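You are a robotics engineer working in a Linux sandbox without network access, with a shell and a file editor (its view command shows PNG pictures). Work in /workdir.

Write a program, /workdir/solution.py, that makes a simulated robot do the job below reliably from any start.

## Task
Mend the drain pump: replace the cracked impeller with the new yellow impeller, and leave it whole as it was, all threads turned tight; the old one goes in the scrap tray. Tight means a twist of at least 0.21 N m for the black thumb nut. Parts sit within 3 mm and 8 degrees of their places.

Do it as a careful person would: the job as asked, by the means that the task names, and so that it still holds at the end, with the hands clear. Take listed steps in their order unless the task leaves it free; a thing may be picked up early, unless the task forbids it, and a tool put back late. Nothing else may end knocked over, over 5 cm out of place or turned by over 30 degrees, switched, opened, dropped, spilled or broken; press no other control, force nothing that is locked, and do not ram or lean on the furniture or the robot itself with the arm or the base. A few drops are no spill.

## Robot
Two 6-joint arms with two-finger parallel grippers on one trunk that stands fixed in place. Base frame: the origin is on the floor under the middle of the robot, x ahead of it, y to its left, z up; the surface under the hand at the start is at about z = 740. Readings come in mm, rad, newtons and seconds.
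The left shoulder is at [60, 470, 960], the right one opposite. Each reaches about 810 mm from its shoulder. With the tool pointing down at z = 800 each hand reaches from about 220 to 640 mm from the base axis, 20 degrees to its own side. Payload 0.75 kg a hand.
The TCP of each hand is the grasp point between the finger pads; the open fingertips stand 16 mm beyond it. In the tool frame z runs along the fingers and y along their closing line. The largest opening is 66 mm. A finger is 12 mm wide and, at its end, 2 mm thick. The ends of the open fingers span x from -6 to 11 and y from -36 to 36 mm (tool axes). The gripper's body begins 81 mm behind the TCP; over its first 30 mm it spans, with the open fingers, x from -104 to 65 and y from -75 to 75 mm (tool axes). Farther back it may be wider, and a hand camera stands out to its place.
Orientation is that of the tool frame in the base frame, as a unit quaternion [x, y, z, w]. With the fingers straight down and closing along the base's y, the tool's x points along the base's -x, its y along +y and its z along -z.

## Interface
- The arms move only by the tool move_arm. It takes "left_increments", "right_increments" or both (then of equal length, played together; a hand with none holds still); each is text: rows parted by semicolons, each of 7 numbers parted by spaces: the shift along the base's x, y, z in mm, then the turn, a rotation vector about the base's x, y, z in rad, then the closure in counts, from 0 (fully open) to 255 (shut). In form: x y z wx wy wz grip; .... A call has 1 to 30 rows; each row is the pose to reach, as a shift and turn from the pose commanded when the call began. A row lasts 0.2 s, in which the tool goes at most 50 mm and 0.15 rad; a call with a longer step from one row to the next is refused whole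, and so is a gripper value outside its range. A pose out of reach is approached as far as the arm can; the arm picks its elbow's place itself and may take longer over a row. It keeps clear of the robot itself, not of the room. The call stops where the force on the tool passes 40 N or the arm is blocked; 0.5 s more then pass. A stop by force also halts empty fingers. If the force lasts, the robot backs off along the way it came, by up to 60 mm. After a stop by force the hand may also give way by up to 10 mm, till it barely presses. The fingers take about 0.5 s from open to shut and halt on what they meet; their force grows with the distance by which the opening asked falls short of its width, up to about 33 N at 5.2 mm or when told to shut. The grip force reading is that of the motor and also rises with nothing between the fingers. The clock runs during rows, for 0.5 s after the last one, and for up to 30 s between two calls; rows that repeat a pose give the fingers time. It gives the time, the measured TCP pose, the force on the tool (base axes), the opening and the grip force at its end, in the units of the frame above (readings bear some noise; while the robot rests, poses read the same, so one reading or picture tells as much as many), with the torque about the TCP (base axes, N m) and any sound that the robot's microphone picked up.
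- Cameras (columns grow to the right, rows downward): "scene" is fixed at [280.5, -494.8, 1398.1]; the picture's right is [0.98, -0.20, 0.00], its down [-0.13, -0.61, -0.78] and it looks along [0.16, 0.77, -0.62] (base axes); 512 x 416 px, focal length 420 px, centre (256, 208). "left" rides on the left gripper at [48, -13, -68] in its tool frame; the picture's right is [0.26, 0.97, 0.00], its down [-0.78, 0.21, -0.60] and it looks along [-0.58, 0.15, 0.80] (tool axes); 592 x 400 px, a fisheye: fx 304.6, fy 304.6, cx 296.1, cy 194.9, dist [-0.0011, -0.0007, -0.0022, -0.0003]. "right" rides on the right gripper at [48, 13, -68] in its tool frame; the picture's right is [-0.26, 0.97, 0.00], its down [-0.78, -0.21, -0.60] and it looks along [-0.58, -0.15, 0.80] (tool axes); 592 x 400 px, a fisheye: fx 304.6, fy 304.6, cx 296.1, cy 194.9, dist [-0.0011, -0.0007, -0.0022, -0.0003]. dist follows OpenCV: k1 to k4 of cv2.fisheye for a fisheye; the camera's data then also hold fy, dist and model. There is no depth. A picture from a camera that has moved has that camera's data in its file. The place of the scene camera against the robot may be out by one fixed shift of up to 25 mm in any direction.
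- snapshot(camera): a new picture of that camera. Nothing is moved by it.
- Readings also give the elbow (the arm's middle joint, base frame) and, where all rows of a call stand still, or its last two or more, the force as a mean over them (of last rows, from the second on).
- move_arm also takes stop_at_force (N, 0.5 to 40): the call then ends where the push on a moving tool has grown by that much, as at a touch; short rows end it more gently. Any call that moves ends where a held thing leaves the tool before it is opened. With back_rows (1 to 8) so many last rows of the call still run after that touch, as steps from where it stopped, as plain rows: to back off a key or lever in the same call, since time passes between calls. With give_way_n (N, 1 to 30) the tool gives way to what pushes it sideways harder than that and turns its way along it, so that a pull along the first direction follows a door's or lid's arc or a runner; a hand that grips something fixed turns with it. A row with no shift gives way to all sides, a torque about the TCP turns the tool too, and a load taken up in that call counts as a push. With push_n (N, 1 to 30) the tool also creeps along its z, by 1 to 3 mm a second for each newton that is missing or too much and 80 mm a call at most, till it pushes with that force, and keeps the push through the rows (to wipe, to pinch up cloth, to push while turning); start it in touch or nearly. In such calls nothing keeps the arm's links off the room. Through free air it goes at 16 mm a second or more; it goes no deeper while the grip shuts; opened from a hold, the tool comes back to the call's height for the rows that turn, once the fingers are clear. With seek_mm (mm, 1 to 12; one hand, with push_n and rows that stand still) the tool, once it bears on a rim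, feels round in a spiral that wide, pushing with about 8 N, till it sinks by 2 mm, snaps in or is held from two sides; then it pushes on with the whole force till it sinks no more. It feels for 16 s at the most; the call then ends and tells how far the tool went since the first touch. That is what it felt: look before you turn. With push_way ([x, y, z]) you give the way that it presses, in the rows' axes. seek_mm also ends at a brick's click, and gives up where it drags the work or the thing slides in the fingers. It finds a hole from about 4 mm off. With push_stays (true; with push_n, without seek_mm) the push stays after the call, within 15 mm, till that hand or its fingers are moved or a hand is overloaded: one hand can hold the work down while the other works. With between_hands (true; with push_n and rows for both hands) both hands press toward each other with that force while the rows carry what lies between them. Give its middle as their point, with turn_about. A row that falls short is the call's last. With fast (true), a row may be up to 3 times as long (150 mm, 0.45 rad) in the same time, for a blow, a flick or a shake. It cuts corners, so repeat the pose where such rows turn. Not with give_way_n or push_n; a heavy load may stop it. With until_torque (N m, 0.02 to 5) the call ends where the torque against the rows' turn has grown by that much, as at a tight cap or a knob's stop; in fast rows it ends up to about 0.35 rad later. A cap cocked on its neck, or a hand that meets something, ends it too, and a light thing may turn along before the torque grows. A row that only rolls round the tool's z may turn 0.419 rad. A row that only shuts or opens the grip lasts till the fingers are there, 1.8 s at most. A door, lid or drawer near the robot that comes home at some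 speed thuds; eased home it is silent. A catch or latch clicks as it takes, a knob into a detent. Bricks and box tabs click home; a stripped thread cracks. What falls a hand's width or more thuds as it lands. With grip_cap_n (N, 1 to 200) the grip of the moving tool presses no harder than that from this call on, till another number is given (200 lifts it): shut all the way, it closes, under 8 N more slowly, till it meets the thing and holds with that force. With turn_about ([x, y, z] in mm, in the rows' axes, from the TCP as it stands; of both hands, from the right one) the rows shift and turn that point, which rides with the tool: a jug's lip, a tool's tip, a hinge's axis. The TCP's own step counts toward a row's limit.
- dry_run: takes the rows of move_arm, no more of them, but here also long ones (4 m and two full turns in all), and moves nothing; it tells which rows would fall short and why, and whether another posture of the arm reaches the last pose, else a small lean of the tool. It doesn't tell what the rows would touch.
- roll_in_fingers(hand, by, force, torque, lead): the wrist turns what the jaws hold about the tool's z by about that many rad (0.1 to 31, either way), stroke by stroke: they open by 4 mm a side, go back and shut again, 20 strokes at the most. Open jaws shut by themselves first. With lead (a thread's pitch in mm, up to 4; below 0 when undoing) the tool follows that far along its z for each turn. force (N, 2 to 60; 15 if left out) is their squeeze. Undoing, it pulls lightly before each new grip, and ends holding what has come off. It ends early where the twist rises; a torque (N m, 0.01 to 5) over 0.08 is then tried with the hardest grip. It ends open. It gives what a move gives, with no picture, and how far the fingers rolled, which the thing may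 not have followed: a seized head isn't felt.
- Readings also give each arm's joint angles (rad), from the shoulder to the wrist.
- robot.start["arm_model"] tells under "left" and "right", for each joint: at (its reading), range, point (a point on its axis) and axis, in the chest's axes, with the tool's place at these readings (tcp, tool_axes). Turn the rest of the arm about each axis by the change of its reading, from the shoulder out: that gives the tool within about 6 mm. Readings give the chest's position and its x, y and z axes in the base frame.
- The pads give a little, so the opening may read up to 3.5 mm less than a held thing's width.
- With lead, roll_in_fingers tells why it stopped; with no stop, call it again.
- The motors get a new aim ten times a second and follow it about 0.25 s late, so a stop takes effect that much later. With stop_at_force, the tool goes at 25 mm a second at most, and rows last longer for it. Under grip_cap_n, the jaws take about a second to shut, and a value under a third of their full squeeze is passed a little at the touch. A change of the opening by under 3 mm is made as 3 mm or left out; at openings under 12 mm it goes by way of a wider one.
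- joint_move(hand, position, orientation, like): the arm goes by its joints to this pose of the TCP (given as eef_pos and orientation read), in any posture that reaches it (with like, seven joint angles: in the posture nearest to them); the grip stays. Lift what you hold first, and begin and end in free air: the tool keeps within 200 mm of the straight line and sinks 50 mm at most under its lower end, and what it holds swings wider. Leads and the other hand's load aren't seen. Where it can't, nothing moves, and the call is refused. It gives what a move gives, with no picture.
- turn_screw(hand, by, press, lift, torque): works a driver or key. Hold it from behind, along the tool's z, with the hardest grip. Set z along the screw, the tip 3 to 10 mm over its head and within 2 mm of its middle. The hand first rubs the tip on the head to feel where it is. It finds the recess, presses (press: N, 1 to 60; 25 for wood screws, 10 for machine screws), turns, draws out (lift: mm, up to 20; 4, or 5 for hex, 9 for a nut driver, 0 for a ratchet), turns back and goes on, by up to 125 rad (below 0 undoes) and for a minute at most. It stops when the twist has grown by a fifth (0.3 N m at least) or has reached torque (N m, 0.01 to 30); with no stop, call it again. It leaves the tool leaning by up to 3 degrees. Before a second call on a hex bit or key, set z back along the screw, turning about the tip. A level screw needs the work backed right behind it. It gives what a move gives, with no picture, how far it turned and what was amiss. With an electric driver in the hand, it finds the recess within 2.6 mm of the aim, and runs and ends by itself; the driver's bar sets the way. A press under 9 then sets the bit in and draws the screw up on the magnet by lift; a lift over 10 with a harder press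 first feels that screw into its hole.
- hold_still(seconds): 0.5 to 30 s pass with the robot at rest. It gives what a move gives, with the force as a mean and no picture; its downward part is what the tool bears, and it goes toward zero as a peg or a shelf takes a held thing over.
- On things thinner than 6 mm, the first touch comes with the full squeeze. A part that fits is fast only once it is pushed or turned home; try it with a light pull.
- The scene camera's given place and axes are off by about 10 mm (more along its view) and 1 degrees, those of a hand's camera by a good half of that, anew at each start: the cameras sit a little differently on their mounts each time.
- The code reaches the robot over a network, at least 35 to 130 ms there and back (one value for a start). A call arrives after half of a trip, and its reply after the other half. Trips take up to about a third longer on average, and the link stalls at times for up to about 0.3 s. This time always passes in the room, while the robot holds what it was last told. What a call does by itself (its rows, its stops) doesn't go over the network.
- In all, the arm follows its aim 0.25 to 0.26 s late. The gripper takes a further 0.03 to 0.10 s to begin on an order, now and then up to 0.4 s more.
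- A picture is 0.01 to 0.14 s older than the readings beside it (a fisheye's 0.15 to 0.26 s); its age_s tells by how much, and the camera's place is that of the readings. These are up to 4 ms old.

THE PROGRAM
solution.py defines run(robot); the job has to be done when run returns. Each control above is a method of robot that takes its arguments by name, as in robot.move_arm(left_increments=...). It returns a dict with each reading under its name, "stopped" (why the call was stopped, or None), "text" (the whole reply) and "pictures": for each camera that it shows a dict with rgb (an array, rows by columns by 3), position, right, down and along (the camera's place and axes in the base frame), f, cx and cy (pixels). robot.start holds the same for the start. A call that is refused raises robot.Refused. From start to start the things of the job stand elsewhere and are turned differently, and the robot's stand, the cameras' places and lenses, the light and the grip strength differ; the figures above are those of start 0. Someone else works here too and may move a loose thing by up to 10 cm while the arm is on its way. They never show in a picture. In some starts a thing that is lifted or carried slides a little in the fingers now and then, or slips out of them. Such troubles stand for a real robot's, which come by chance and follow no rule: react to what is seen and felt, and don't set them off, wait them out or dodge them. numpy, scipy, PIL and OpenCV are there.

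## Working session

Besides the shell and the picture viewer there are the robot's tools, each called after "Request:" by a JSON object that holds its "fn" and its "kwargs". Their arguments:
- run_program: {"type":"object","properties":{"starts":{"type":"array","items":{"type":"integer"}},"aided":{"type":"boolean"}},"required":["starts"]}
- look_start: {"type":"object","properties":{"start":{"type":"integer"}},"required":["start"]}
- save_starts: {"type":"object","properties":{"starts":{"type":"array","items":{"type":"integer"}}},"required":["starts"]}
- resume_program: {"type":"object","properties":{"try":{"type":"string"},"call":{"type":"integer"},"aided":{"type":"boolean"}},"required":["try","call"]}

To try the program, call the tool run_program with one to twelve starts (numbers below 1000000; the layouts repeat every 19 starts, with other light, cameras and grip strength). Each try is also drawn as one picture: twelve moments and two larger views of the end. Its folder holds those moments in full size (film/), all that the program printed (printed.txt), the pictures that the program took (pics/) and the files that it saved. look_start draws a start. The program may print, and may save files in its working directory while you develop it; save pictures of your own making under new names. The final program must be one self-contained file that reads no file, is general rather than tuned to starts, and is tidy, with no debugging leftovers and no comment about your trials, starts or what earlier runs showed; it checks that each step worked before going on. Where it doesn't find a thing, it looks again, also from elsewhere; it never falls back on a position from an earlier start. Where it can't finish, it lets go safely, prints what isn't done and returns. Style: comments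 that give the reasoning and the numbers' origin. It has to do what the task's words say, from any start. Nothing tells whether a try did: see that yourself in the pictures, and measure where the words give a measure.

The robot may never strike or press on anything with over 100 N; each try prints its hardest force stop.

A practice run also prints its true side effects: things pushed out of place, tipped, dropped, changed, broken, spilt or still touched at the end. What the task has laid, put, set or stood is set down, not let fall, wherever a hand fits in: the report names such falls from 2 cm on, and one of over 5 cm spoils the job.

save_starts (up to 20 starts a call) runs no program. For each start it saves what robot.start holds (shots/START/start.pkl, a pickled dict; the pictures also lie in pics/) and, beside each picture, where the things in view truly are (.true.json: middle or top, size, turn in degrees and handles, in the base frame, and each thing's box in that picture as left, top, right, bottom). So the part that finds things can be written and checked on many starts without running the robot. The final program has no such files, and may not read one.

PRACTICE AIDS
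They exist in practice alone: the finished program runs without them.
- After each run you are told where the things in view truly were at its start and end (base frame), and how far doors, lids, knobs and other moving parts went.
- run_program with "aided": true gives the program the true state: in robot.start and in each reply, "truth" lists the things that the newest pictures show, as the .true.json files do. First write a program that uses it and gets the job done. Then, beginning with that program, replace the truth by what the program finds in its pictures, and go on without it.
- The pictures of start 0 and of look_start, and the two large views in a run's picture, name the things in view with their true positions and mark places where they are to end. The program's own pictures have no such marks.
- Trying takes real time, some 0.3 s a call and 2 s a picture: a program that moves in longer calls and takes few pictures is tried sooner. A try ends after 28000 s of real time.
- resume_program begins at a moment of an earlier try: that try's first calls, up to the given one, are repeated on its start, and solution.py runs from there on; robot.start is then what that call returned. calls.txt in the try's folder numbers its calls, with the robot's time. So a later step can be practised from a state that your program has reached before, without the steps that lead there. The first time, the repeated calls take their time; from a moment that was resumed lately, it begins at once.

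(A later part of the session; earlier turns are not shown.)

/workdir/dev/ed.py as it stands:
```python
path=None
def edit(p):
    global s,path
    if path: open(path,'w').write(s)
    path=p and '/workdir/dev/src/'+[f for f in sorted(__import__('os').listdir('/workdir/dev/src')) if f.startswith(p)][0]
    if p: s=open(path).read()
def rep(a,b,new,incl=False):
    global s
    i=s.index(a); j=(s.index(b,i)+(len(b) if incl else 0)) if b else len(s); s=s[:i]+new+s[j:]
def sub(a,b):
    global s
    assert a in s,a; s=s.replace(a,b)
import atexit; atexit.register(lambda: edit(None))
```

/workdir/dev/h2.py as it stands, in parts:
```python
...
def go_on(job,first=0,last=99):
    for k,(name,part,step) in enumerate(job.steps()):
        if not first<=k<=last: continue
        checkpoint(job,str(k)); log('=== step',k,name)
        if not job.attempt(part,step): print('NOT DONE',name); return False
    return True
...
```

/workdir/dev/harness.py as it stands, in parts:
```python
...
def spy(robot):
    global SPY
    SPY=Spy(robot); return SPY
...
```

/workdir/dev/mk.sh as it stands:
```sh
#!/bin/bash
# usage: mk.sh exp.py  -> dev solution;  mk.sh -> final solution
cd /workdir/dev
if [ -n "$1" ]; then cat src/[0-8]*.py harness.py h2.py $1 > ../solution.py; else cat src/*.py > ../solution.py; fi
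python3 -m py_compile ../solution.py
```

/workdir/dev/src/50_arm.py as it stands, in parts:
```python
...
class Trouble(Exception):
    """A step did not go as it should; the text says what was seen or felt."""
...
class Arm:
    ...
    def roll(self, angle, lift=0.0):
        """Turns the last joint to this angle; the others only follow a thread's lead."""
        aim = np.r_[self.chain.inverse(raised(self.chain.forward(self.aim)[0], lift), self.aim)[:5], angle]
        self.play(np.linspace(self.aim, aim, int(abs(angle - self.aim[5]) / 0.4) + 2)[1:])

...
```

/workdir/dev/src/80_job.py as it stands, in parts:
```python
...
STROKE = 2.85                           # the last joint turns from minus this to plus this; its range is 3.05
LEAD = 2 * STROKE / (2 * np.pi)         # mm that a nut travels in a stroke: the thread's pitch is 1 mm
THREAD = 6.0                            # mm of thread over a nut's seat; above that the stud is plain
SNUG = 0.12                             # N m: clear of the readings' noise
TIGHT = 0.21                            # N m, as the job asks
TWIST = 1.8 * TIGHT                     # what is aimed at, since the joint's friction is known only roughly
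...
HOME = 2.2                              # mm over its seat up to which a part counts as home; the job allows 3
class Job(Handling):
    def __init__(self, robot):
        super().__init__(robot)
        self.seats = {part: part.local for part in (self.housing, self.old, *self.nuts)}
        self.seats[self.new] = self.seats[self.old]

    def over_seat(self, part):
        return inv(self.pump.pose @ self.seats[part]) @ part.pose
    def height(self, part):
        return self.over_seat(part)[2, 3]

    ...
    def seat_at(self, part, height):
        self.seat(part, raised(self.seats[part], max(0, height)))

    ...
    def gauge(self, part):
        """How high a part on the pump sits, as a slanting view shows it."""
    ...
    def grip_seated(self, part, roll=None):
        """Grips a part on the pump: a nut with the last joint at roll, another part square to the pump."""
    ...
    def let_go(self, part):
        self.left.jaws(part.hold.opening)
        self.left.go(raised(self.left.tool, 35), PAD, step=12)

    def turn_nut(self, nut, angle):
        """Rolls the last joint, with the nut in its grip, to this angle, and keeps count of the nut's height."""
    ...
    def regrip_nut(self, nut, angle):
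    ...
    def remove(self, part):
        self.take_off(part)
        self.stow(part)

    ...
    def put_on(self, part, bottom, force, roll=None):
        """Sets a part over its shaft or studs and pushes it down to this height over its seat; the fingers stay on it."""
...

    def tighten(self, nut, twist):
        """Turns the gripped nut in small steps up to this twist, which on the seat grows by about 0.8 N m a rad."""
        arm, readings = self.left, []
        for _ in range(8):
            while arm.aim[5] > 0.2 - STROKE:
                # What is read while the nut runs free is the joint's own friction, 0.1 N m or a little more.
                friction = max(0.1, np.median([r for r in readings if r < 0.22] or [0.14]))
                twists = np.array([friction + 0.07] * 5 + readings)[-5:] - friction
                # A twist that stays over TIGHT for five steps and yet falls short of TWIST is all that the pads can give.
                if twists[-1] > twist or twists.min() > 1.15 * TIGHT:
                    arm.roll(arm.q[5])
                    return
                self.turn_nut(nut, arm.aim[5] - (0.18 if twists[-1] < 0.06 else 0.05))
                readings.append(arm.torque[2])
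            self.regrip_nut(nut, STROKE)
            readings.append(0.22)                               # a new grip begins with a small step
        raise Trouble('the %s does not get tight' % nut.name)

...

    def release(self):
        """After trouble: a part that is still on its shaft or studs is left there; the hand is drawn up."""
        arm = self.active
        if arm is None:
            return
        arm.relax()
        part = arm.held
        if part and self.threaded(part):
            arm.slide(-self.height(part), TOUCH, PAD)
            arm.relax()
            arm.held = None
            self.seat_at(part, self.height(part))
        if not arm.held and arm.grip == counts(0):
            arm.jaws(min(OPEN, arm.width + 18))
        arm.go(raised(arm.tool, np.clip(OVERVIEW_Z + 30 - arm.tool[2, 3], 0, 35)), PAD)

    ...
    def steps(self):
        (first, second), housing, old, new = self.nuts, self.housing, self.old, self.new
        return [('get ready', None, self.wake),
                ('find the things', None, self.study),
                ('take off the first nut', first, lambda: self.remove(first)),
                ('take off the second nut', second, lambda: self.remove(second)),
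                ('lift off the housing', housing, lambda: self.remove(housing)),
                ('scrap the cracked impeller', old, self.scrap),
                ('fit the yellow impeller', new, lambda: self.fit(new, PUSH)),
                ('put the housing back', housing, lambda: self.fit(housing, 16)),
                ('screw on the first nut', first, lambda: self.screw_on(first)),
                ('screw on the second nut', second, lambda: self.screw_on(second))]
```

```bash
cd /workdir/dev && cat > p3.py <<'EOF'
exec(open('ed.py').read()); edit('80')
rep("    def tighten(self, nut, twist):","    def release(self):",'''    def twist_nut(self, nut, wanted):
        """Turns the gripped nut in small steps up to a twist, which on the seat grows by about 0.8 N m a rad."""
        arm, twists = self.left, []
        for _ in range(8):
            step = 0.05
            while arm.aim[5] > 0.2 - STROKE:
                self.turn_nut(nut, arm.aim[5] - step)
                if arm.torque[2] < FRICTION + SNUG / 2:
                    self.free_run.append(arm.torque[2])
                twists.append(arm.torque[2] - np.median(self.free_run))
                # Where the pads slip before the twist is reached, it will do that the nut has often borne more than TIGHT.
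                if twists[-1] > wanted or sum(twist > 1.15 * TIGHT for twist in twists) >= 8:
                    arm.roll(arm.q[5])
                    return
                step = 0.18 if twists[-1] < SNUG / 2 else 0.05
            self.regrip_nut(nut, STROKE)
        raise Trouble('the %s does not get tight' % nut.name)

    def screw_on(self, nut):
        """Runs a nut down till it is snug. Tightened now, it would lose twist when the other one draws the housing down."""
        if nut.seated:
            self.grip_seated(nut, STROKE)
        else:
            self.put_on(nut, THREAD, 12, STROKE)
        while self.height(nut) > LEAD + 0.3:
            self.turn_nut(nut, -STROKE)
            self.regrip_nut(nut, STROKE)
        self.twist_nut(nut, SNUG)
        self.let_go(nut)
        if self.gauge(nut) > HOME and self.gauge(nut) > HOME:
            self.remove(nut)
            raise Trouble('the %s went stiff before it was down' % nut.name)
        self.seat_at(nut, 0)

    def tighten(self, nut):
        if not nut.seated:
            self.screw_on(nut)
        self.grip_seated(nut, 1.0)
        self.twist_nut(nut, TWIST)
        self.let_go(nut)

''')
sub("""                ('screw on the second nut', second, lambda: self.screw_on(second))]""",
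"""                ('screw on the second nut', second, lambda: self.screw_on(second)),
                ('tighten the first nut', first, lambda: self.tighten(first)),
                ('tighten the second nut', second, lambda: self.tighten(second)),
                ('check that the first nut has stayed tight', first, lambda: self.tighten(first)),
                ('check that the second nut has stayed tight', second, lambda: self.tighten(second))]""")
sub("""        self.seats[self.new] = self.seats[self.old]
""","""        self.seats[self.new] = self.seats[self.old]
        self.free_run = [FRICTION]                              # twists as read while a nut runs free
""")
sub("SNUG = 0.12 ","FRICTION = 0.14                         # N m, roughly, that the last joint reads when it turns with no load\nSNUG = 0.12 ")
EOF
python3 p3.py; cat harness.py h2.py e12.py; cat src/10_math.py src/20_solids.py src/30_models.py
```

```text
# development only: logs calls, saves overlays and checkpoints
import pickle, os, sys, time
np.set_printoptions(precision=2, suppress=True, linewidth=200)
_LOG=open('log.txt','w')
def log(*a): print(*a,file=_LOG,flush=True)
class Spy:
    def __init__(s,robot,n=0): s._r=robot; s.start=robot.start; s.Refused=robot.Refused; s.n=n; s.truth=robot.start.get('truth'); s.clock=0
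    def __getattr__(s,name):
        f=getattr(s._r,name)
        def call(**kw):
            s.n+=1; r=f(**kw)
            s.clock=r.get('clock',s.clock)
            if r.get('truth'): s.truth=r['truth']
            if name=='snapshot':
                s.last=r['pictures'][kw['camera']]; return r
            if name=='hold_still': return r
            extra=[l for l in r['text'].split('\n') if not l.startswith(('left_','right_','chest','clock','left joints allow','right joints allow','truth'))]
            side=kw.get('hand') or ('right' if 'right_increments' in kw else 'left')
            o={k:v for k,v in kw.items() if 'increments' not in k}
            if name!='dry_run': log(f"  #{s.n} {s.clock:.1f} {name} {side[0]} {o or ''} p{r[side+'_eef_pos']} w{r[side+'_gripper_width']} g{r[side+'_grasp_force']} F{r[side+'_force']} T{r[side+'_torque']}",r['stopped'] or '',extra or '')
            return r
        return call
_Pinit=Picture.__init__
def _pi(self,data): _Pinit(self,data); self.data=data; self.n=SPY.n if 'SPY' in globals() else 0
Picture.__init__=_pi
_Finit=Fit.__init__
_cnt=[0]
def overlay(view,x,sc=2):
    pic=view.picture; im=cv2.resize(((pic.data['rgb']/255)**0.75*255).astype(np.uint8),None,fx=sc,fy=sc,interpolation=cv2.INTER_CUBIC)
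    P,uv,n,w=view.edges(x,2); q=pic.project(apply(view.place(x),P)); r=((q-uv)*n).sum(1)
    for a,b,c in zip(q,w,r): cv2.circle(im,tuple(np.round(((a+.5)*sc-.5)*8).astype(int)),8,(255,0,0) if b==0 else (0,255,0) if abs(c)<1 else (255,0,255),-1,cv2.LINE_AA,3)
    return im[:,:,::-1]
def _fi(self,views,start,mean,root,reaches,*a,**k):
    _Finit(self,views,start,mean,root,reaches,*a,**k); _cnt[0]+=1
    os.makedirs('fit',exist_ok=True); name='fit/%04d_%03d'%(views[-1].picture.n,_cnt[0])
    if os.environ.get('NOFIT')!='1':
        cv2.imwrite(name+'.jpg',overlay(views[-1],self.x),[1,88])
    self.name=name; self.T=views[-1].place(self.x)
    log(f'    {name} share {self.share:.2f} n {self.count} surprise {self.surprise:.1f}')
Fit.__init__=_fi
_meas=World.measure
def _m(self,arm,picture,thing,*a,**k):
    before=inv(arm.tool)@thing.pose
    fit=_meas(self,arm,picture,thing,*a,**k)
    after=inv(arm.tool)@thing.pose
    if fit is not None and not hasattr(fit,'logged'):
        fit.logged=1; g=gap(after,before)
        log('    meas',thing.name,'change',g[:3],np.degrees(g[3:]),'at',thing.pose[:3,3],np.degrees(rotvec(thing.pose)),*(['in hand',after[:3,3],np.degrees(rotvec(after[:3,:3]@DOWN))] if thing.on is arm else []))
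        os.makedirs('obs',exist_ok=True)
        pickle.dump(dict(pic=picture.data,thing=thing.name,eye=arm.eye,width=arm.width,q=arm.q,tool=arm.tool,held=arm.held and arm.held.name,
            poses={t.name:inv(arm.tool@arm.eye)@t.pose for t in self.placed()},seated=[t.name for t in self.things if t.seated]),open('obs/'+fit.name[4:]+'.pkl','wb'))
    elif fit is None: log('    meas',thing.name,'FAILED')
    return fit
World.measure=_m
class _P(pickle.Pickler):
    def persistent_id(s,o):
        if isinstance(o,Spy): return 'robot'
        if isinstance(o,type) and globals().get(o.__name__) is o and o.__module__==Spy.__module__: return 'cls:'+o.__name__
class _U(pickle.Unpickler):
    def persistent_load(s,p): return SPY if p=='robot' else globals()[p[4:]]
    def find_class(s,m,n):
        return globals()[n] if n in globals() and isinstance(globals()[n],type) else super().find_class(m,n)
def checkpoint(w,tag):
    log(f'== checkpoint {tag} call {SPY.n} t {SPY.clock}')
    try:
        with open(f'ck_{tag}.pkl','wb') as f: _P(f).dump((SPY.n,w))
    except Exception as e: log('checkpoint failed',e)
def restore(path):
    n,w=_U(open(path,'rb')).load(); SPY.n=n; return w
def spy(robot):
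    global SPY
    SPY=Spy(robot); return SPY
def say(arm,tag,T=None):
    g=gap(arm.tool,T if T is not None else pose(R=DOWN)); log(tag,'tool' if T is None else 'miss',g[:3],np.degrees(g[3:]),'bias',arm.bias*1000)
def tr(name=''): return [(t['name'][:9],t['centre'],t['yaw'],t['tilt']) for t in (SPY.truth or []) if name in t['name'] and 'tilt' in t and 'leaf' not in t['name']]
def _wrap(cls,name,after=None):
    f=getattr(cls,name)
    def g(self,*a,**k):
        d=' '.join(x.name if isinstance(x,Thing) else x.side if isinstance(x,Arm) else '%.1f'%x if isinstance(x,(int,float)) else '' for x in a)
        n0=SPY.n
        try: r=f(self,*a,**k)
        except Trouble as e:
            if not hasattr(e,'seen'): e.seen=1; log(f'! #{SPY.n} {SPY.clock:.0f}s in {name} {d}: {e}')
            raise
        log(f'> #{SPY.n} ({SPY.n-n0}) {name} {d} ->',r if isinstance(r,(bool,np.bool_)) else '',after(self,*a,**k) if after else '')
        return r
    setattr(cls,name,g)
def _miss(a,T,point=(0,0,0),*x,**k): T=a.eased(T,point); return (apply(T,point)-apply(a.tool,point)).round(1)
_wrap(Arm,'settle',_miss); _wrap(Arm,'slide',lambda a,*x,**k:(a.force,a.tool[:3,3].round(1)))
_wrap(Arm,'calibrate',lambda a:gap(a.eye,a.mount)[:3].round(1))
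def _th(w,arm,pic,t): return (t.pose[:3,3].round(1),round(np.degrees(yaw_of(t.pose))),tr(t.name.split()[-1])) if t.known else tr(t.name.split()[-1])
_wrap(World,'find',_th)
def _lk(w,arm):
    t=arm.held
    if t: return (t.name,'local',t.local[:3,3].round(1),np.degrees(rotvec(t.local[:3,:3]@DOWN)).round(0),'rel',(inv(w.pump.pose@w.seats[t])@t.pose)[:3,3].round(1),tr(t.name.split()[-1])) 
    return ''
_wrap(World,'look',_lk)
for n in ('pick','put_down','lower','grip','travel','stow','seek'): _wrap(Handling,n)
_wrap(Handling,'inspect',lambda w,t,g:(g.round(),t.known and (t.place.round(),round(np.degrees(tilt_of(t.pose)))),tr(t.name.split()[-1])))
_wrap(Job,'gauge',lambda w,t:round(w.height(t),1))
for n in ('put_on','take_off','regrip_nut'): _wrap(Job,n)
_tn=Job.turn_nut
def _t(self,nut,angle): _tn(self,nut,angle); log('  turn %.2f tz %.2f w %.1f h %.2f'%(angle,self.left.torque[2],self.left.width,self.height(nut)))
Job.turn_nut=_t
def go_on(job,first=0,last=99):
    for k,(name,part,step) in enumerate(job.steps()):
        if not first<=k<=last: continue
        checkpoint(job,str(k)); log('=== step',k,name)
        if not job.attempt(part,step): print('NOT DONE',name); return False
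    return True
_pl=Arm.play
def _p(self,aims,grip=None):
    try: _pl(self,aims,grip)
    finally: log('      lead',gap(self.chain.forward(aims[-1])[0],self.read)[:3].round(1),'dq',((aims[-1]-self.q)*1000).round(0))
Arm.play=_p
def _keep(name):
    f=getattr(World,name)
    def g(self,arm,picture,thing):
        if not getattr(picture,'kept',None)==thing.name:
            picture.kept=thing.name; os.makedirs('finds',exist_ok=True)
            saved=[a.reply for a in self.arms]
            for a in self.arms: a.reply=None
            with open('finds/%04d_%s.pkl'%(SPY.n,thing.name.replace(' ','_')),'wb') as fh: _P(fh).dump((self,arm,picture.data,thing,SPY.truth))
            for a,r in zip(self.arms,saved): a.reply=r
        return f(self,arm,picture,thing)
    setattr(World,name,g)
_keep('find'); _keep('refind'); _wrap(World,'refind',_th)
_last={}
def _watch(r):
    tcps=[np.array(r[s+'_eef_pos']) for s in ('left','right')] if 'left_eef_pos' in r else None
    if tcps is None: return
    for t in r.get('truth') or []:
        if 'tilt' not in t or 'nut' in t['name']: continue
        c=np.array(t['centre']); near=min(np.linalg.norm(c-p) for p in tcps)<70
        o=_last.get(t['name'])
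        if o and not o[3] and not near and (np.linalg.norm(c-o[0])>4 or abs(wrap(t['yaw']-o[1],360))>5): log('~ #%d moved'%SPY.n,t['name'],o[0],o[1],'->',c,t['yaw'],t['tilt'],'since',o[4])
        _last[t['name']]=(c,t['yaw'],t['tilt'],near,SPY.n)
_tk=Arm.take
def _take(self,reply):
    if 'SPY' in globals(): _watch(reply)
    return _tk(self,reply)
Arm.take=_take

_pg=Handling.plan_grasp
def _g(self,arm,thing,*a):
    t0=time.time(); c,h,G=_pg(self,arm,thing,*a)
    if G is not None: log('> plan',arm.side,'cost %.1f'%c,'hold',[x is h for x in thing.holds].index(True),'lean %.0f'%np.degrees(tilt_of(G@pose(R=DOWN))),'inhand %.0f'%np.degrees(tilt_of(inv(G)@thing.pose@pose(R=DOWN))),arm.joints_for(G).round(1),'%.1fs'%(time.time()-t0))
    return c,h,G
Handling.plan_grasp=_g
_idf=World.identify
def _i(self,shots,thing,guess):
    os.makedirs('ids',exist_ok=True); saved=[a.reply for a in self.arms]
    for a in self.arms: a.reply=None
    with open('ids/%04d.pkl'%SPY.n,'wb') as fh: _P(fh).dump((self,[(s.picture.data,*s[1:]) for s in shots],thing,guess,SPY.truth))
    for a,r in zip(self.arms,saved): a.reply=r
    return _idf(self,shots,thing,guess)
World.identify=_i
def run(robot):
    robot=spy(robot); job=Job(robot)
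    ok=go_on(job)
    if not ok: job.attempt(None,job.release)
    job.attempt(None,job.withdraw); print('done' if ok else 'FAILED',SPY.n)
import copy
from collections import namedtuple

import cv2
import numpy as np
from scipy.spatial import ConvexHull
from scipy.spatial.transform import Rotation

# ----------------------------------------------------------------------------- poses
# Poses are 4 x 4 matrices; lengths are in mm, angles in rad.

DOWN = np.diag([-1.0, 1.0, -1.0])      # fingers straight down, closing along y
UP = np.array([0.0, 0.0, 1.0])


def turn(v):
    """Rotation matrix of a rotation vector."""
    return cv2.Rodrigues(np.array(v, float))[0]


def rotvec(R):
    return Rotation.from_matrix(R[:3, :3]).as_rotvec()


def pose(p=(0, 0, 0), R=None):
    T = np.eye(4)
    T[:3, 3] = p
    if R is not None:
        T[:3, :3] = R
    return T


def upright(p, yaw=0.0):
    return pose(p, turn(yaw * UP))


def yaw_of(T):
    return bearing(T[:, 0])


def tilt_of(T):
    """Angle between a frame's z and the vertical."""
    return np.arccos(np.clip(T[2, 2], -1, 1))


def inv(T):
    return pose(-T[:3, :3].T @ T[:3, 3], T[:3, :3].T)


def apply(T, points):
    return np.asarray(points, float) @ T[:3, :3].T + T[:3, 3]


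def nudge(x):
    """Pose of a shift and a rotation vector."""
    return pose(x[:3], turn(x[3:]))


def gap(A, B):
    """Shift and turn, in base axes, that take pose B to pose A."""
    return np.r_[A[:3, 3] - B[:3, 3], rotvec(A[:3, :3] @ B[:3, :3].T)]


def offset(T, x):
    """Pose T shifted and turned about its own origin, in base axes; undoes gap."""
    return pose(T[:3, 3] + x[:3], turn(x[3:]) @ T[:3, :3])


def raised(T, dz):
    return pose(dz * UP) @ T


def unit(v):
    return v / (np.linalg.norm(v, axis=-1, keepdims=True) + 1e-12)


def wrap(angle, period=2 * np.pi):
    return (angle + period / 2) % period - period / 2


def bearing(v):
    return np.arctan2(v[1], v[0])


def attitudes(period, count=48):
    """Rotations some 30 degrees apart, all round, for a body that looks the same after a turn by period about its z."""
    for k in range(count):
        axis = turn(2.4 * k * UP) @ turn([0, np.arccos(1 - 2 * k / (count - 1)), 0])       # a golden-angle spiral
        for spin in np.linspace(0, period, max(1, round(period / 0.55)), endpoint=False):
            yield axis @ turn(spin * UP)


def squared_up(M):
    """Nearest rotation to axes that were given with few digits."""
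    U, _, V = np.linalg.svd(M)
    return U @ V


# ----------------------------------------------------------------------------- shapes

# Colours as (brightness, red - blue, green - magenta), typical of the cameras' pictures.
# Only their differences are used, so exposure and colour cast matter little.
CHANNELS = np.array([[1 / 3, 1 / 3, 1 / 3], [1, 0, -1], [-0.5, 1, -0.5]], np.float32)
PAINT = {'bench': (135, -40, 3), 'wood': (160, 100, 15), 'black': (50, 2, 0), 'white': (200, 5, 1),
         'orange': (125, 150, -30), 'brass': (85, 90, 0), 'steel': (150, 8, 0), 'hole': (35, 15, 0),
         'yellow': (165, 150, 45), 'red': (100, 140, -65), 'finger': (42, 2, 0), 'bore': (110, 8, 0),
         'brown': (110, 70, 5), 'seal': (95, 110, -35), 'print': (200, 5, 1)}
ALIKE = {'hole': 'black', 'bore': 'black', 'steel': 'white', 'brass': 'wood', 'brown': 'wood', 'seal': 'red'}


class Solid:
    """A convex body of one colour. Only the outline of a traced solid is used for measuring."""

    def __init__(self, points, paint, traced=True):
        self.points, self.paint, self.traced = np.array(points, float), paint, traced
        hull = ConvexHull(self.points)
        _, first, face = np.unique(np.round(hull.equations, 5) + 0.0, axis=0, return_index=True, return_inverse=True)
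        face = face.ravel()
        self.planes = hull.equations[first]
        self.middle, self.volume = self.points.mean(0), hull.volume
        self.radius = np.linalg.norm(self.points - self.middle, axis=1).max()
        # Each edge: its two corners and the two faces that meet there.
        self.edges = np.array([(*np.delete(hull.simplices[a], k), face[a], face[b])
                               for a, around in enumerate(hull.neighbors) for k, b in enumerate(around)
                               if face[a] < face[b]])

    def moved(self, T):
        solid = copy.copy(self)
        solid.points, solid.middle, solid.planes = apply(T, self.points), apply(T, self.middle), self.planes @ inv(T)
        return solid


def moved(solids, T):
    return [s.moved(T) for s in solids]


def ring(x, y, r, n=24):
    """Corners of a polygon that stands in for a circle of radius r."""
    a = np.arange(n) * 2 * np.pi / n
    r *= 1 + (np.pi / n) ** 2 / 3
    return np.column_stack([x + r * np.cos(a), y + r * np.sin(a)])


def prism(corners, z0, z1, paint, traced=True):
    return Solid([(x, y, z) for z in (z0, z1) for x, y in corners], paint, traced)


def box(x0, x1, y0, y1, z0, z1, paint, traced=True):
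    return prism([(x0, y0), (x1, y0), (x1, y1), (x0, y1)], z0, z1, paint, traced)


def lathed(x, y, profile, paint, traced=True):
    """A body of revolution from its radii and heights."""
    n = 32 if profile[0][0] > 18 else 24 if profile[0][0] > 10 else 16
    return Solid([(*p, z) for r, z in profile for p in ring(x, y, r, n)], paint, traced)


def cylinder(x, y, r, z0, z1, paint, traced=True):
    return lathed(x, y, [(r, z0), (r, z1)], paint, traced)


def cast(solids, rays):
    """Depth and number of the first solid that each ray from the origin meets (-1: none)."""
    depth, which = np.full(len(rays), np.inf), np.full(len(rays), -1)
    for k, solid in enumerate(solids):
        near = np.flatnonzero(solid.middle @ solid.middle - np.maximum(rays @ solid.middle, 0) ** 2 < solid.radius ** 2)
        if not len(near):
            continue
        slope = rays[near] @ solid.planes[:, :3].T
        entering = slope < -1e-9
        t = -solid.planes[:, 3] / np.where(entering, slope, np.maximum(slope, 1e-9))
        enter, leave = np.where(entering, t, 0).max(1), np.where(entering, np.inf, t).min(1)
        hit = (enter < leave) & (enter < depth[near])
        depth[near[hit]], which[near[hit]] = enter[hit], k
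    return depth, which


def clearance(these, those, enough):
    """The least gap between two sets of solids, judged by their faces, up to enough; below zero they may overlap."""
    def beyond(a, b):
        return (b.points @ a.planes[:, :3].T + a.planes[:, 3]).min(0).max()

    least = enough
    for a in these:
        for b in those:
            if np.linalg.norm(a.middle - b.middle) - a.radius - b.radius < least:
                least = min(least, max(beyond(a, b), beyond(b, a)))
    return least


def lowest(solids):
    return min(s.points[:, 2].min() for s in solids)


def paints(solids):
    """Colours by solid number; number -1 gives the bench."""
    return np.array([PAINT[s.paint] for s in solids] + [PAINT['bench']], float)


# ----------------------------------------------------------------------------- the things
BENCH_Z = 740.0
STAND = [box(-100, 177, -600, 600, BENCH_Z, 832, 'finger')]        # the robot's own, where dry_run says it is met
STUDS = [(-12.0, 54.0), (-12.0, -54.0)]
FLANGE_Z, IMPELLER_Z, NUT_Z = 78.0, 82.0, 108.0
SHAFT_TOP, STUD_TOP = 97.5, 122.0

PUMP = [
    box(-60, 60, -85, 85, 0, 11.3, 'wood'),
    *[cylinder(x, y, 4.1, 12.3, 12.8, 'steel') for x in (-48, 48) for y in (-73, 73)],
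    box(-44, -15, -23, 23, 25, 58, 'orange', False),
    box(-20, 30, -26, 26, 20, 60, 'black', False),
    cylinder(0, 0, 17, 55, 74, 'black', False),
    *[box(-28, 42, s * 27, s * 44, 10, 55, 'wood', False) for s in (-1, 1)],
    prism([(x, s * y) for x, y in ((-32.8, 20.1), (-22.5, 60.9), (-18.1, 63.8), (-2.1, 63.6), (32.5, 20.1))
           for s in (-1, 1)], 72.7, FLANGE_Z, 'black'),
    *[cylinder(x, y, 2.8, FLANGE_Z, STUD_TOP, 'steel', False) for x, y in STUDS],
    cylinder(0, 0, 28.45, FLANGE_Z, 78.85, 'seal'),
    lathed(0, 0, [(24.3, FLANGE_Z), (24.3, 80.45), (23.3, 81.45)], 'black'),
    cylinder(0, 0, 2.8, 81, SHAFT_TOP, 'black', False),
]

HOUSING = [
    cylinder(0, 0, 29, 0, 30.4, 'white'),
    cylinder(0, 0, 15.1, 25, 56.3, 'white'),
    cylinder(0, 0, 12, 55, 56.32, 'bore', False),
    Solid([(x, y, z) for x in (20, 61.6) for y, z in ring(0, 14.4, 9.5, 16)], 'white'),
    *[cylinder(x, y, 8.5, 0, 30, 'white') for x, y in STUDS],
    *[prism([(x * t + d * 1.8, y * t + d * np.sign(y) * 0.4) for t in (0.4, 0.95) for d in (-1, 1)], 0, 30.1, 'white')
      for x, y in STUDS],
]

NUT = [
    cylinder(0, 0, 7.5, 0, 7.2, 'brass', False),
    cylinder(0, 0, 13.4, 7.1, 17, 'black'),
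    cylinder(0, 0, 4.76, 16, 17.02, 'brass'),
    cylinder(0, 0, 2.6, -0.02, 17.04, 'hole', False),
]

TRAY_FLOOR = 4.0
TRAY = [
    box(-60, 60, -50, 50, 0, TRAY_FLOOR, 'red', False),
    *[box(s * 62, s * 65, -47, 47, 0, 30, 'red') for s in (-1, 1)],
    *[box(-57, 57, s * 52, s * 55, 0, 30, 'red') for s in (-1, 1)],
    *[prism(np.array([(65, 47), (62.7, 52.7), (57, 55), (57, 50), (60, 47)]) * [a, b], 0, 30, 'red')
      for a in (-1, 1) for b in (-1, 1)],
]


def leaflet(y0, y1):
    """The leaflet's sheet, leaning back from its foot on the y axis."""
    return [Solid([(0.6 * z + d, y, z) for z in (0, 290) for d in (0, 3) for y in (y0, y1)], 'print')]


def impeller(paint):
    return [cylinder(0, 0, 20.35, 0, 2.6, paint), lathed(0, 0, [(7.3, 1), (7.3, 25), (5.3, 28.6)], paint),
            box(-19.9, 19.9, -1.37, 1.37, 1, 13.4, paint), box(-1.37, 1.37, -19.9, 19.9, 1, 13.4, paint)]


def finger(side):
    """One finger in tool axes with the jaws shut: the wedge, the bulge behind it and the root."""
    wedge = [(8.28, 0.2, 16.05), (-1.38, -0.08, 15.52), (8.28, 1.68, 16.05), (-1.38, 1.68, 15.02),
             (19.87, 6.0, -39.83), (19.45, 26.26, -39.83), (-21.78, 5.65, -40.27), (-18.78, 26.26, -40.24)]
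    bulge = [(x, y - slope * (z + 52), z) for y, slope in ((7.2, 0.107), (26.5, 0.3)) for x, z in ring(20.3, -50.4, 8.5, 16)]
    root = [(x, y, z) for x in (-23, 19) for y, z in ((6, -40), (21, -40), (8, -60), (27, -60), (9, -75), (27, -75))]
    return [Solid(np.array(points) * [1, side, 1], 'finger', points is wedge) for points in (wedge, bulge, root)]


FINGERS = {side: finger(side) for side in (-1, 1)}


def fingers(opening):
    return [s for side in (-1, 1) for s in moved(FINGERS[side], pose([0, side * opening / 2, 0]))]


# The rest of the hand, as the other hand's camera shows it: rail, body and wrist, the box on its bracket, the fisheye.
GRIPPER = [box(-20, 20, -75, 75, -97, -72, 'finger'), box(-40, 35, -38, 38, -235, -97, 'finger'),
           Solid([(x, y, z) for x, z in ((-40, -113), (-99, -93), (-109, -117), (-75, -135), (-40, -131))
                  for y in (-24, 24)], 'finger'),
           Solid([(x, y, z) for x, z in ((20, -79), (44, -70), (58, -66), (67, -79), (53, -90), (20, -87))
                  for y in (-25, 25)], 'finger')]
PAD = np.array([0, 0, 11.0])            # where the pads bear, in tool axes

# A round place to hold a part by: the point between the pads, its axis, the width read in the grip and the opening on the
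# way in. A part is fitted by its first hold; the others serve when it has fallen over.
Hold = namedtuple('Hold', 'point axis width opening')
NUT_HOLDS = [Hold((0, 0, 11), UP, 26.4, 42)]
IMPELLER_HOLDS = [Hold((0, 0, 20.5), UP, 13.6, 34), Hold((0, 0, 2), UP, 39.5, 56)]
HOUSING_HOLDS = [Hold((0, 0, 41), UP, 29, 48), Hold((48, 0, 14.4), (1, 0, 0), 18, 36),
                 *[Hold((x, y, 15), UP, 16, 32) for x, y in STUDS]]
```

```bash
cd /workdir/dev && cat > e24.py <<'EOF'
def run(robot):
    robot=spy(robot); job=Job(robot); arm=job.left; ends=[]
    tw=Job.twist_nut
    def t(self,nut,w):
        n=SPY.n; r=arm.roll; seen=[]
        def roll(*a): seen.append(arm.torque[2]); r(*a)
        arm.roll=roll
        try: tw(self,nut,w)
        finally: del arm.roll
        ends.append('%d:%d'%(SPY.n-n,100*seen[-1]))
    Job.twist_nut=t
    ok=go_on(job); print('ok' if ok else 'FAILED',SPY.n,'friction %.2f'%np.median(job.free_run),' '.join(ends))
    for nut in job.nuts:
        job.grip_seated(nut,0.0); o=[]
        for k in range(18): arm.roll(arm.aim[5]+0.05); o.append('%d'%(-100*arm.torque[2]))
        arm.roll(arm.q[5]); print('undo',' '.join(o)); job.let_go(nut)
EOF
./mk.sh e24.py; cat src/40_vision.py
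```

```text
# ----------------------------------------------------------------------------- measuring in pictures

UNSEEN = 0.7                            # mismatch of a hidden point: between a right colour's and a wrong one's


class Picture:
    def __init__(self, data):
        self.f = np.array([data['f'], data.get('fy', data['f'])])
        self.centre = np.array([data['cx'], data['cy']])
        self.dist = data.get('dist')
        self.given = pose(data['position'], squared_up(np.column_stack([data['right'], data['down'], data['along']])))
        self.colours = data['rgb'].astype(np.float32) @ CHANNELS.T
        self.size = np.array(self.colours.shape[1::-1])
        # The blue bench fills much of every picture: its brightness stands for the exposure.
        y = self.colours[..., 0]
        bench = (self.colours[..., 1] < -0.04 * y) & (y > 70) & (y < 225)
        self.bench = np.median(self.colours[bench], axis=0) if bench.sum() > 500 else np.array(PAINT['bench'])

    def bend(self, angle):
        k, a2 = self.dist, angle * angle
        return 1 + a2 * (k[0] + a2 * (k[1] + a2 * (k[2] + a2 * k[3])))

    def project(self, P):
        """Pixels of points given in the camera's frame."""
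        if self.dist is None:
            return self.centre + self.f * P[..., :2] / np.maximum(P[..., 2:], 1.0)
        r = np.hypot(P[..., 0], P[..., 1]) + 1e-12
        angle = np.minimum(np.arctan2(r, P[..., 2]), 1.6)       # the lens formula holds no farther out
        return self.centre + self.f * P[..., :2] * (angle * self.bend(angle) / r)[..., None]

    def rays(self, uv):
        xy = (np.asarray(uv, float) - self.centre) / self.f
        if self.dist is None:
            return unit(np.concatenate([xy, np.ones_like(xy[..., :1])], -1))
        d = np.linalg.norm(xy, axis=-1, keepdims=True) + 1e-12
        angle = d / self.bend(d / self.bend(d))
        return np.concatenate([xy / d * np.sin(angle), np.cos(angle)], -1)

    def inside(self, uv, margin):
        ok = ((uv > margin) & (uv < self.size - 1 - margin)).all(-1)
        if self.dist is not None:                               # a fisheye's corners are black
            ok &= np.linalg.norm(uv - self.centre, axis=-1) < 305 - margin
        return ok

    def covered(self, solids, counted=lambda solid: True):
        """Mask of the pixels that show one of the counted solids, or nothing at all, with 4 px to spare."""
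        grid = np.stack(np.meshgrid(np.arange(2, self.size[0], 4), np.arange(2, self.size[1], 4)), -1)
        flat = grid.reshape(-1, 2)
        mask = np.array([*map(counted, solids), False])[cast(solids, self.rays(flat))[1]] | ~self.inside(flat, 0)
        mask = cv2.dilate(mask.reshape(grid.shape[:2]).astype(np.uint8), np.ones((3, 3), np.uint8))
        return cv2.resize(mask, self.size.tolist(), interpolation=cv2.INTER_NEAREST) > 0

    def painted(self, paint):
        """Mask of the pixels that are nearer to this paint than to any other of the scene's main ones."""
        def hue(c, level):
            y = c[..., :1]
            return np.concatenate([c[..., 1:] * [1, 2] / (y + 25), 0.4 * np.log((y + 10) / (level + 10))], -1)

        names = ['bench', 'black', 'white', 'yellow', 'red', 'wood', 'orange']
        marks = hue(np.array([PAINT[name] for name in names]), PAINT['bench'][0])
        marks[0] = hue(self.bench, self.bench[0])
        seen = hue(cv2.GaussianBlur(self.colours, (0, 0), 1), self.bench[0])
        return (seen @ marks.T - (marks ** 2).sum(1) / 2).argmax(-1) == names.index(paint)


def sample(image, uv):
    out = cv2.remap(image, uv.astype(np.float32), None, cv2.INTER_LINEAR, borderMode=cv2.BORDER_REPLICATE)
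    return out.reshape(uv.shape[:-1] + (-1,))


def tones(colours, bench):
    """Warmth and lightness against the bench's colour, each clipped so that shading counts little."""
    y = colours[..., 0]
    warmth, blue = colours[..., 1] / (y + 25), max(0.08, -bench[1] / (bench[0] + 25))
    warmth = np.where(warmth < 0, warmth * 0.25 / blue, warmth)     # some cameras show the bench nearly grey
    return np.stack([np.clip((warmth - 0.1) / 0.3, -1, 1),
                     np.clip(np.log((y + 10) / (bench[0] + 10)) / 0.7, -1, 0.6)], -1).astype(np.float32)


class View:
    """A body in one picture. place(x) gives its pose in the camera's frame for the unknowns x.

    The other solids, given in the camera's frame, may hide it or lie behind it; what the
    blind ones cover is not looked at.
    """

    def __init__(self, picture, body, place, others=(), blind=()):
        self.picture, self.body, self.place = picture, body, place
        self.others, self.blind, self.blurred = list(others), list(blind), []

    def outline(self, x):
        """Every 4 px along the body's visible outline: point, pixel, outward normal and step in colour."""
        pic, T = self.picture, self.place(x)
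        body, rows = moved(self.body, T), [np.zeros((0, 10))]
        for k, solid in enumerate(body):
            front = solid.planes[:, 3] > 0
            edges = solid.edges[front[solid.edges[:, 2]] != front[solid.edges[:, 3]]]
            if not solid.traced or not len(edges):
                continue
            a, b = solid.points[edges[:, 0]], solid.points[edges[:, 1]]
            length = np.linalg.norm(pic.project(a) - pic.project(b), axis=1).clip(1e-6, 800)
            ends = np.cumsum(length)
            at = np.arange(2, ends[-1], 4)
            i = np.searchsorted(ends, at)
            t = ((ends[i] - at) / length[i])[:, None]
            out = unit(np.cross(a[i], b[i]))
            out *= -np.sign(out @ solid.middle)[:, None]
            rows.append(np.column_stack([a[i] * t + b[i] * (1 - t), unit(b[i] - a[i]), out, np.full(len(i), k)]))
        rows = np.vstack(rows)
        P, along, out, own = rows[:, :3], rows[:, 3:6], rows[:, 6:9], rows[:, 9]
        uv = pic.project(P)
        normal = unit(pic.project(P + 0.1 * along) - uv)[:, ::-1] * [1, -1]
        normal *= np.sign(((pic.project(P + 0.1 * out) - uv) * normal).sum(1))[:, None]
        # An edge is of use where nothing hides it and each side keeps its colour for 2 px.
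        solids = body + self.others + self.blind
        depth, which = cast(solids, pic.rays(np.vstack([uv + d * normal for d in (-2, -0.7, 0.7, 2.5)])))
        depth, which = depth.reshape(4, -1), which.reshape(4, -1)
        colour = paints(solids)[which]
        step = colour[1] - colour[2]
        ok = (which[1] == own) & (colour[0] == colour[1]).all(1) & (colour[2] == colour[3]).all(1)
        ok &= (np.linalg.norm(step, axis=1) > 35) & (depth[2] > np.linalg.norm(P, axis=1) - 3) & pic.inside(uv, 5)
        return apply(inv(T), P[ok]), uv[ok], normal[ok], step[ok]

    def edges(self, x, reach):
        """The outline's points with the pixels where the picture has that step, and how clear it is (0 to 1)."""
        P, uv, normal, step = self.outline(x)
        if not len(P):
            return P, uv, normal, np.zeros(0)
        s = np.arange(-reach - 1, reach + 1.01, 0.5)
        line, along = uv[:, None] + s[:, None] * normal[:, None], normal[:, None, ::-1] * [1, -1]
        profile = sum(sample(self.picture.colours, line + d * along) for d in (-1, 0, 1)) / 3
        weight = step * [0.5, 1, 1]                             # shadows change brightness more than hue
        value = np.einsum('nsc,nc->ns', profile, weight / (weight * step).sum(1, keepdims=True))
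        drop, s = value[:, :-4] - value[:, 4:], s[2:-2]
        peak = (drop[:, 1:-1] >= drop[:, :-2]) & (drop[:, 1:-1] > drop[:, 2:])
        i = np.where(peak, drop[:, 1:-1] * (1 - 0.5 * (s[1:-1] / reach) ** 2), -1).argmax(1) + 1
        n = np.arange(len(i))
        a, b, c = drop[n, i - 1], drop[n, i], drop[n, i + 1]
        found = peak[n, i - 1] & (b > 0.1)
        shift = np.where(found, s[i] + 0.25 * (a - c) / np.minimum(a - 2 * b + c, -1e-6), 0)
        return P, uv + shift[:, None] * normal, normal, np.where(found, np.minimum(b / 0.3, 1), 0)

    def patch(self, x, count, rim=12):
        """Points on the body and on a rim around it, with the tones expected there."""
        pic, T = self.picture, self.place(x)
        body = moved(self.body, T)
        uv = pic.project(np.vstack([s.points for s in body]))
        rim = min(rim, 0.2 * np.ptp(uv, axis=0).max())
        low, high = np.maximum(uv.min(0) - rim, 0), np.minimum(uv.max(0) + rim, pic.size)
        if (high - low).min() < 6:
            return None
        d = np.sqrt(np.prod(high - low) / count)
        grid = np.stack(np.meshgrid(np.arange(low[0], high[0], d), np.arange(low[1], high[1], d)), -1)
        rays, solids = pic.rays(grid.reshape(-1, 2)), body + self.others
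        depth, which = cast(solids, rays)
        own = (which >= 0) & (which < len(body))
        if own.sum() < 10:
            return None
        kernel = np.ones((2 * int(np.ceil(rim / d)) + 1,) * 2, np.uint8)
        keep = cv2.dilate(own.reshape(grid.shape[:2]).astype(np.uint8), kernel).ravel() > 0
        P = rays * np.where(own, depth, np.median(depth[own]))[:, None]
        return apply(inv(T), P[keep]), tones(paints(solids)[which[keep]], PAINT['bench'])

    def mismatch(self, patch, trials, blur):
        """How badly a patch fits the picture, blurred by 1 to 4 px, for each trial of the unknowns."""
        pic = self.picture
        if patch is None:
            return np.full(len(trials), UNSEEN)
        if not self.blurred:
            seen = np.dstack([tones(pic.colours, pic.bench), pic.covered(self.blind).astype(np.float32)])
            self.blurred = [cv2.GaussianBlur(seen, (0, 0), k) for k in (1, 2, 3, 4)]
        uv = pic.project(np.stack([apply(self.place(x), patch[0]) for x in trials]))
        got = sample(self.blurred[blur - 1], uv)
        unseen = np.maximum(got[..., 2], ~pic.inside(uv, 0))
        return ((1 - unseen) * np.minimum(((got[..., :2] - patch[1]) ** 2).sum(-1), 2) + UNSEEN * unseen).mean(1)


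def search(views, x, root, rounds=7, count=200, points=700):
    """Coarse match of coloured areas by the cross-entropy method; root is a square root of x's covariance."""
    # However many unknowns there are, a pose has six directions: search along those only.
    place = views[0].place
    effect = np.column_stack([gap(place(x + d / 100), place(x)) * [1, 1, 1, 50, 50, 50] for d in root.T])
    basis = root @ np.linalg.svd(effect, full_matrices=False)[2].T
    rng, mean, cov = np.random.default_rng(0), np.zeros(basis.shape[1]), np.eye(basis.shape[1])
    for k in range(rounds):
        if k % 2 == 0:
            patches = [view.patch(x + basis @ mean, points) for view in views]
        z = rng.multivariate_normal(mean, cov, count * (3 if k == 0 else 1))
        z[0] = mean
        cost = np.mean([view.mismatch(patch, x + z @ basis.T, max(1, 4 - k)) for view, patch in zip(views, patches)], 0)
        cost += 0.002 * (z ** 2).sum(1)
        best = z[np.argsort(cost)[:16]]
        mean = best[:5].mean(0)
        cov = (best - mean).T @ (best - mean) / len(best) + 0.1 * cov
    return x + basis @ mean, cost.min()


class Fit:
    """Moves the unknowns from start till the views' outlines lie on the pictures' edges.

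    mean and root give what was known before. The result is x with its covariance, the
    number of outline points that matched within a pixel, and their share of all.
    """

    def __init__(self, views, start, mean, root, reaches):
        z, eye = np.linalg.solve(root, start - mean), np.eye(len(mean))
        for reach in reaches:
            found = [(view, *view.edges(mean + root @ z, reach)) for view in views]

            def misses(z):
                return np.concatenate([((view.picture.project(apply(view.place(mean + root @ z), P)) - uv) * n).sum(1)
                                       for view, P, uv, n, _ in found])

            clear, miss = np.concatenate([f[-1] for f in found]), misses(z)
            J = np.column_stack([(misses(z + d / 1000) - miss) * 1000 for d in eye])
            step = 0 * z
            for scale in reach / np.array([2, 3, 4, 5]):        # outliers count less and less
                w = clear / (1 + ((miss + J @ step) / max(scale, 0.5)) ** 2) / max(1.0, reach / 2) ** 2
                information = J.T @ (J * w[:, None]) + eye
                step = -np.linalg.solve(information, J.T @ (w * miss) + z)
            z = z + step
        # Close up, the shapes' own error of some 0.3 mm shows, as at the lobes of a nut.
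        blur = np.concatenate([0.3 * view.picture.f[0] / np.linalg.norm(apply(view.place(mean + root @ z), P), axis=1)
                               for view, P, *_ in found])
        matched = (clear > 0) & (np.abs(miss + J @ step) < np.hypot(1, blur))
        self.x, self.cov = mean + root @ z, root @ np.linalg.inv(information) @ root.T
        self.count, self.share = matched.sum(), matched.sum() / max(1, len(matched))
        self.surprise = np.linalg.norm(z)


class Belief:
    """One Gaussian over named groups of unknowns, so that a picture of one thing corrects the others too."""

    def __init__(self):
        self.mean, self.cov, self.slots = np.zeros(0), np.zeros((0, 0)), {}

    def __getitem__(self, name):
        return self.mean[self.slots[name]]

    def forget(self, name, sigma, keep=0.0):
        """Lets a group fall back toward zero with this spread; keep is the part that stays."""
        if name not in self.slots:
            self.slots[name] = len(self.mean) + np.arange(len(sigma))
            self.mean, self.cov = np.pad(self.mean, (0, len(sigma))), np.pad(self.cov, (0, len(sigma)))
        i = self.slots[name]
        self.mean[i] *= keep
        self.cov[i] *= keep
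        self.cov[:, i] *= keep
        self.cov[i, i] += (1 - keep ** 2) * np.square(sigma)

    def loosen(self, name, sigma):
        self.cov[self.slots[name], self.slots[name]] += np.square(sigma)

    def part(self, names):
        """Numbers, mean and square root of the covariance of these groups."""
        i = np.concatenate([self.slots[name] for name in names])
        return i, self.mean[i], np.linalg.cholesky(self.cov[np.ix_(i, i)])

    def absorb(self, i, fit):
        before = self.cov[np.ix_(i, i)]
        gain = np.linalg.solve(before, self.cov[i]).T
        self.mean += gain @ (fit.x - self.mean[i])
        self.cov += gain @ (fit.cov - before) @ gain.T
        self.cov = (self.cov + self.cov.T) / 2
```

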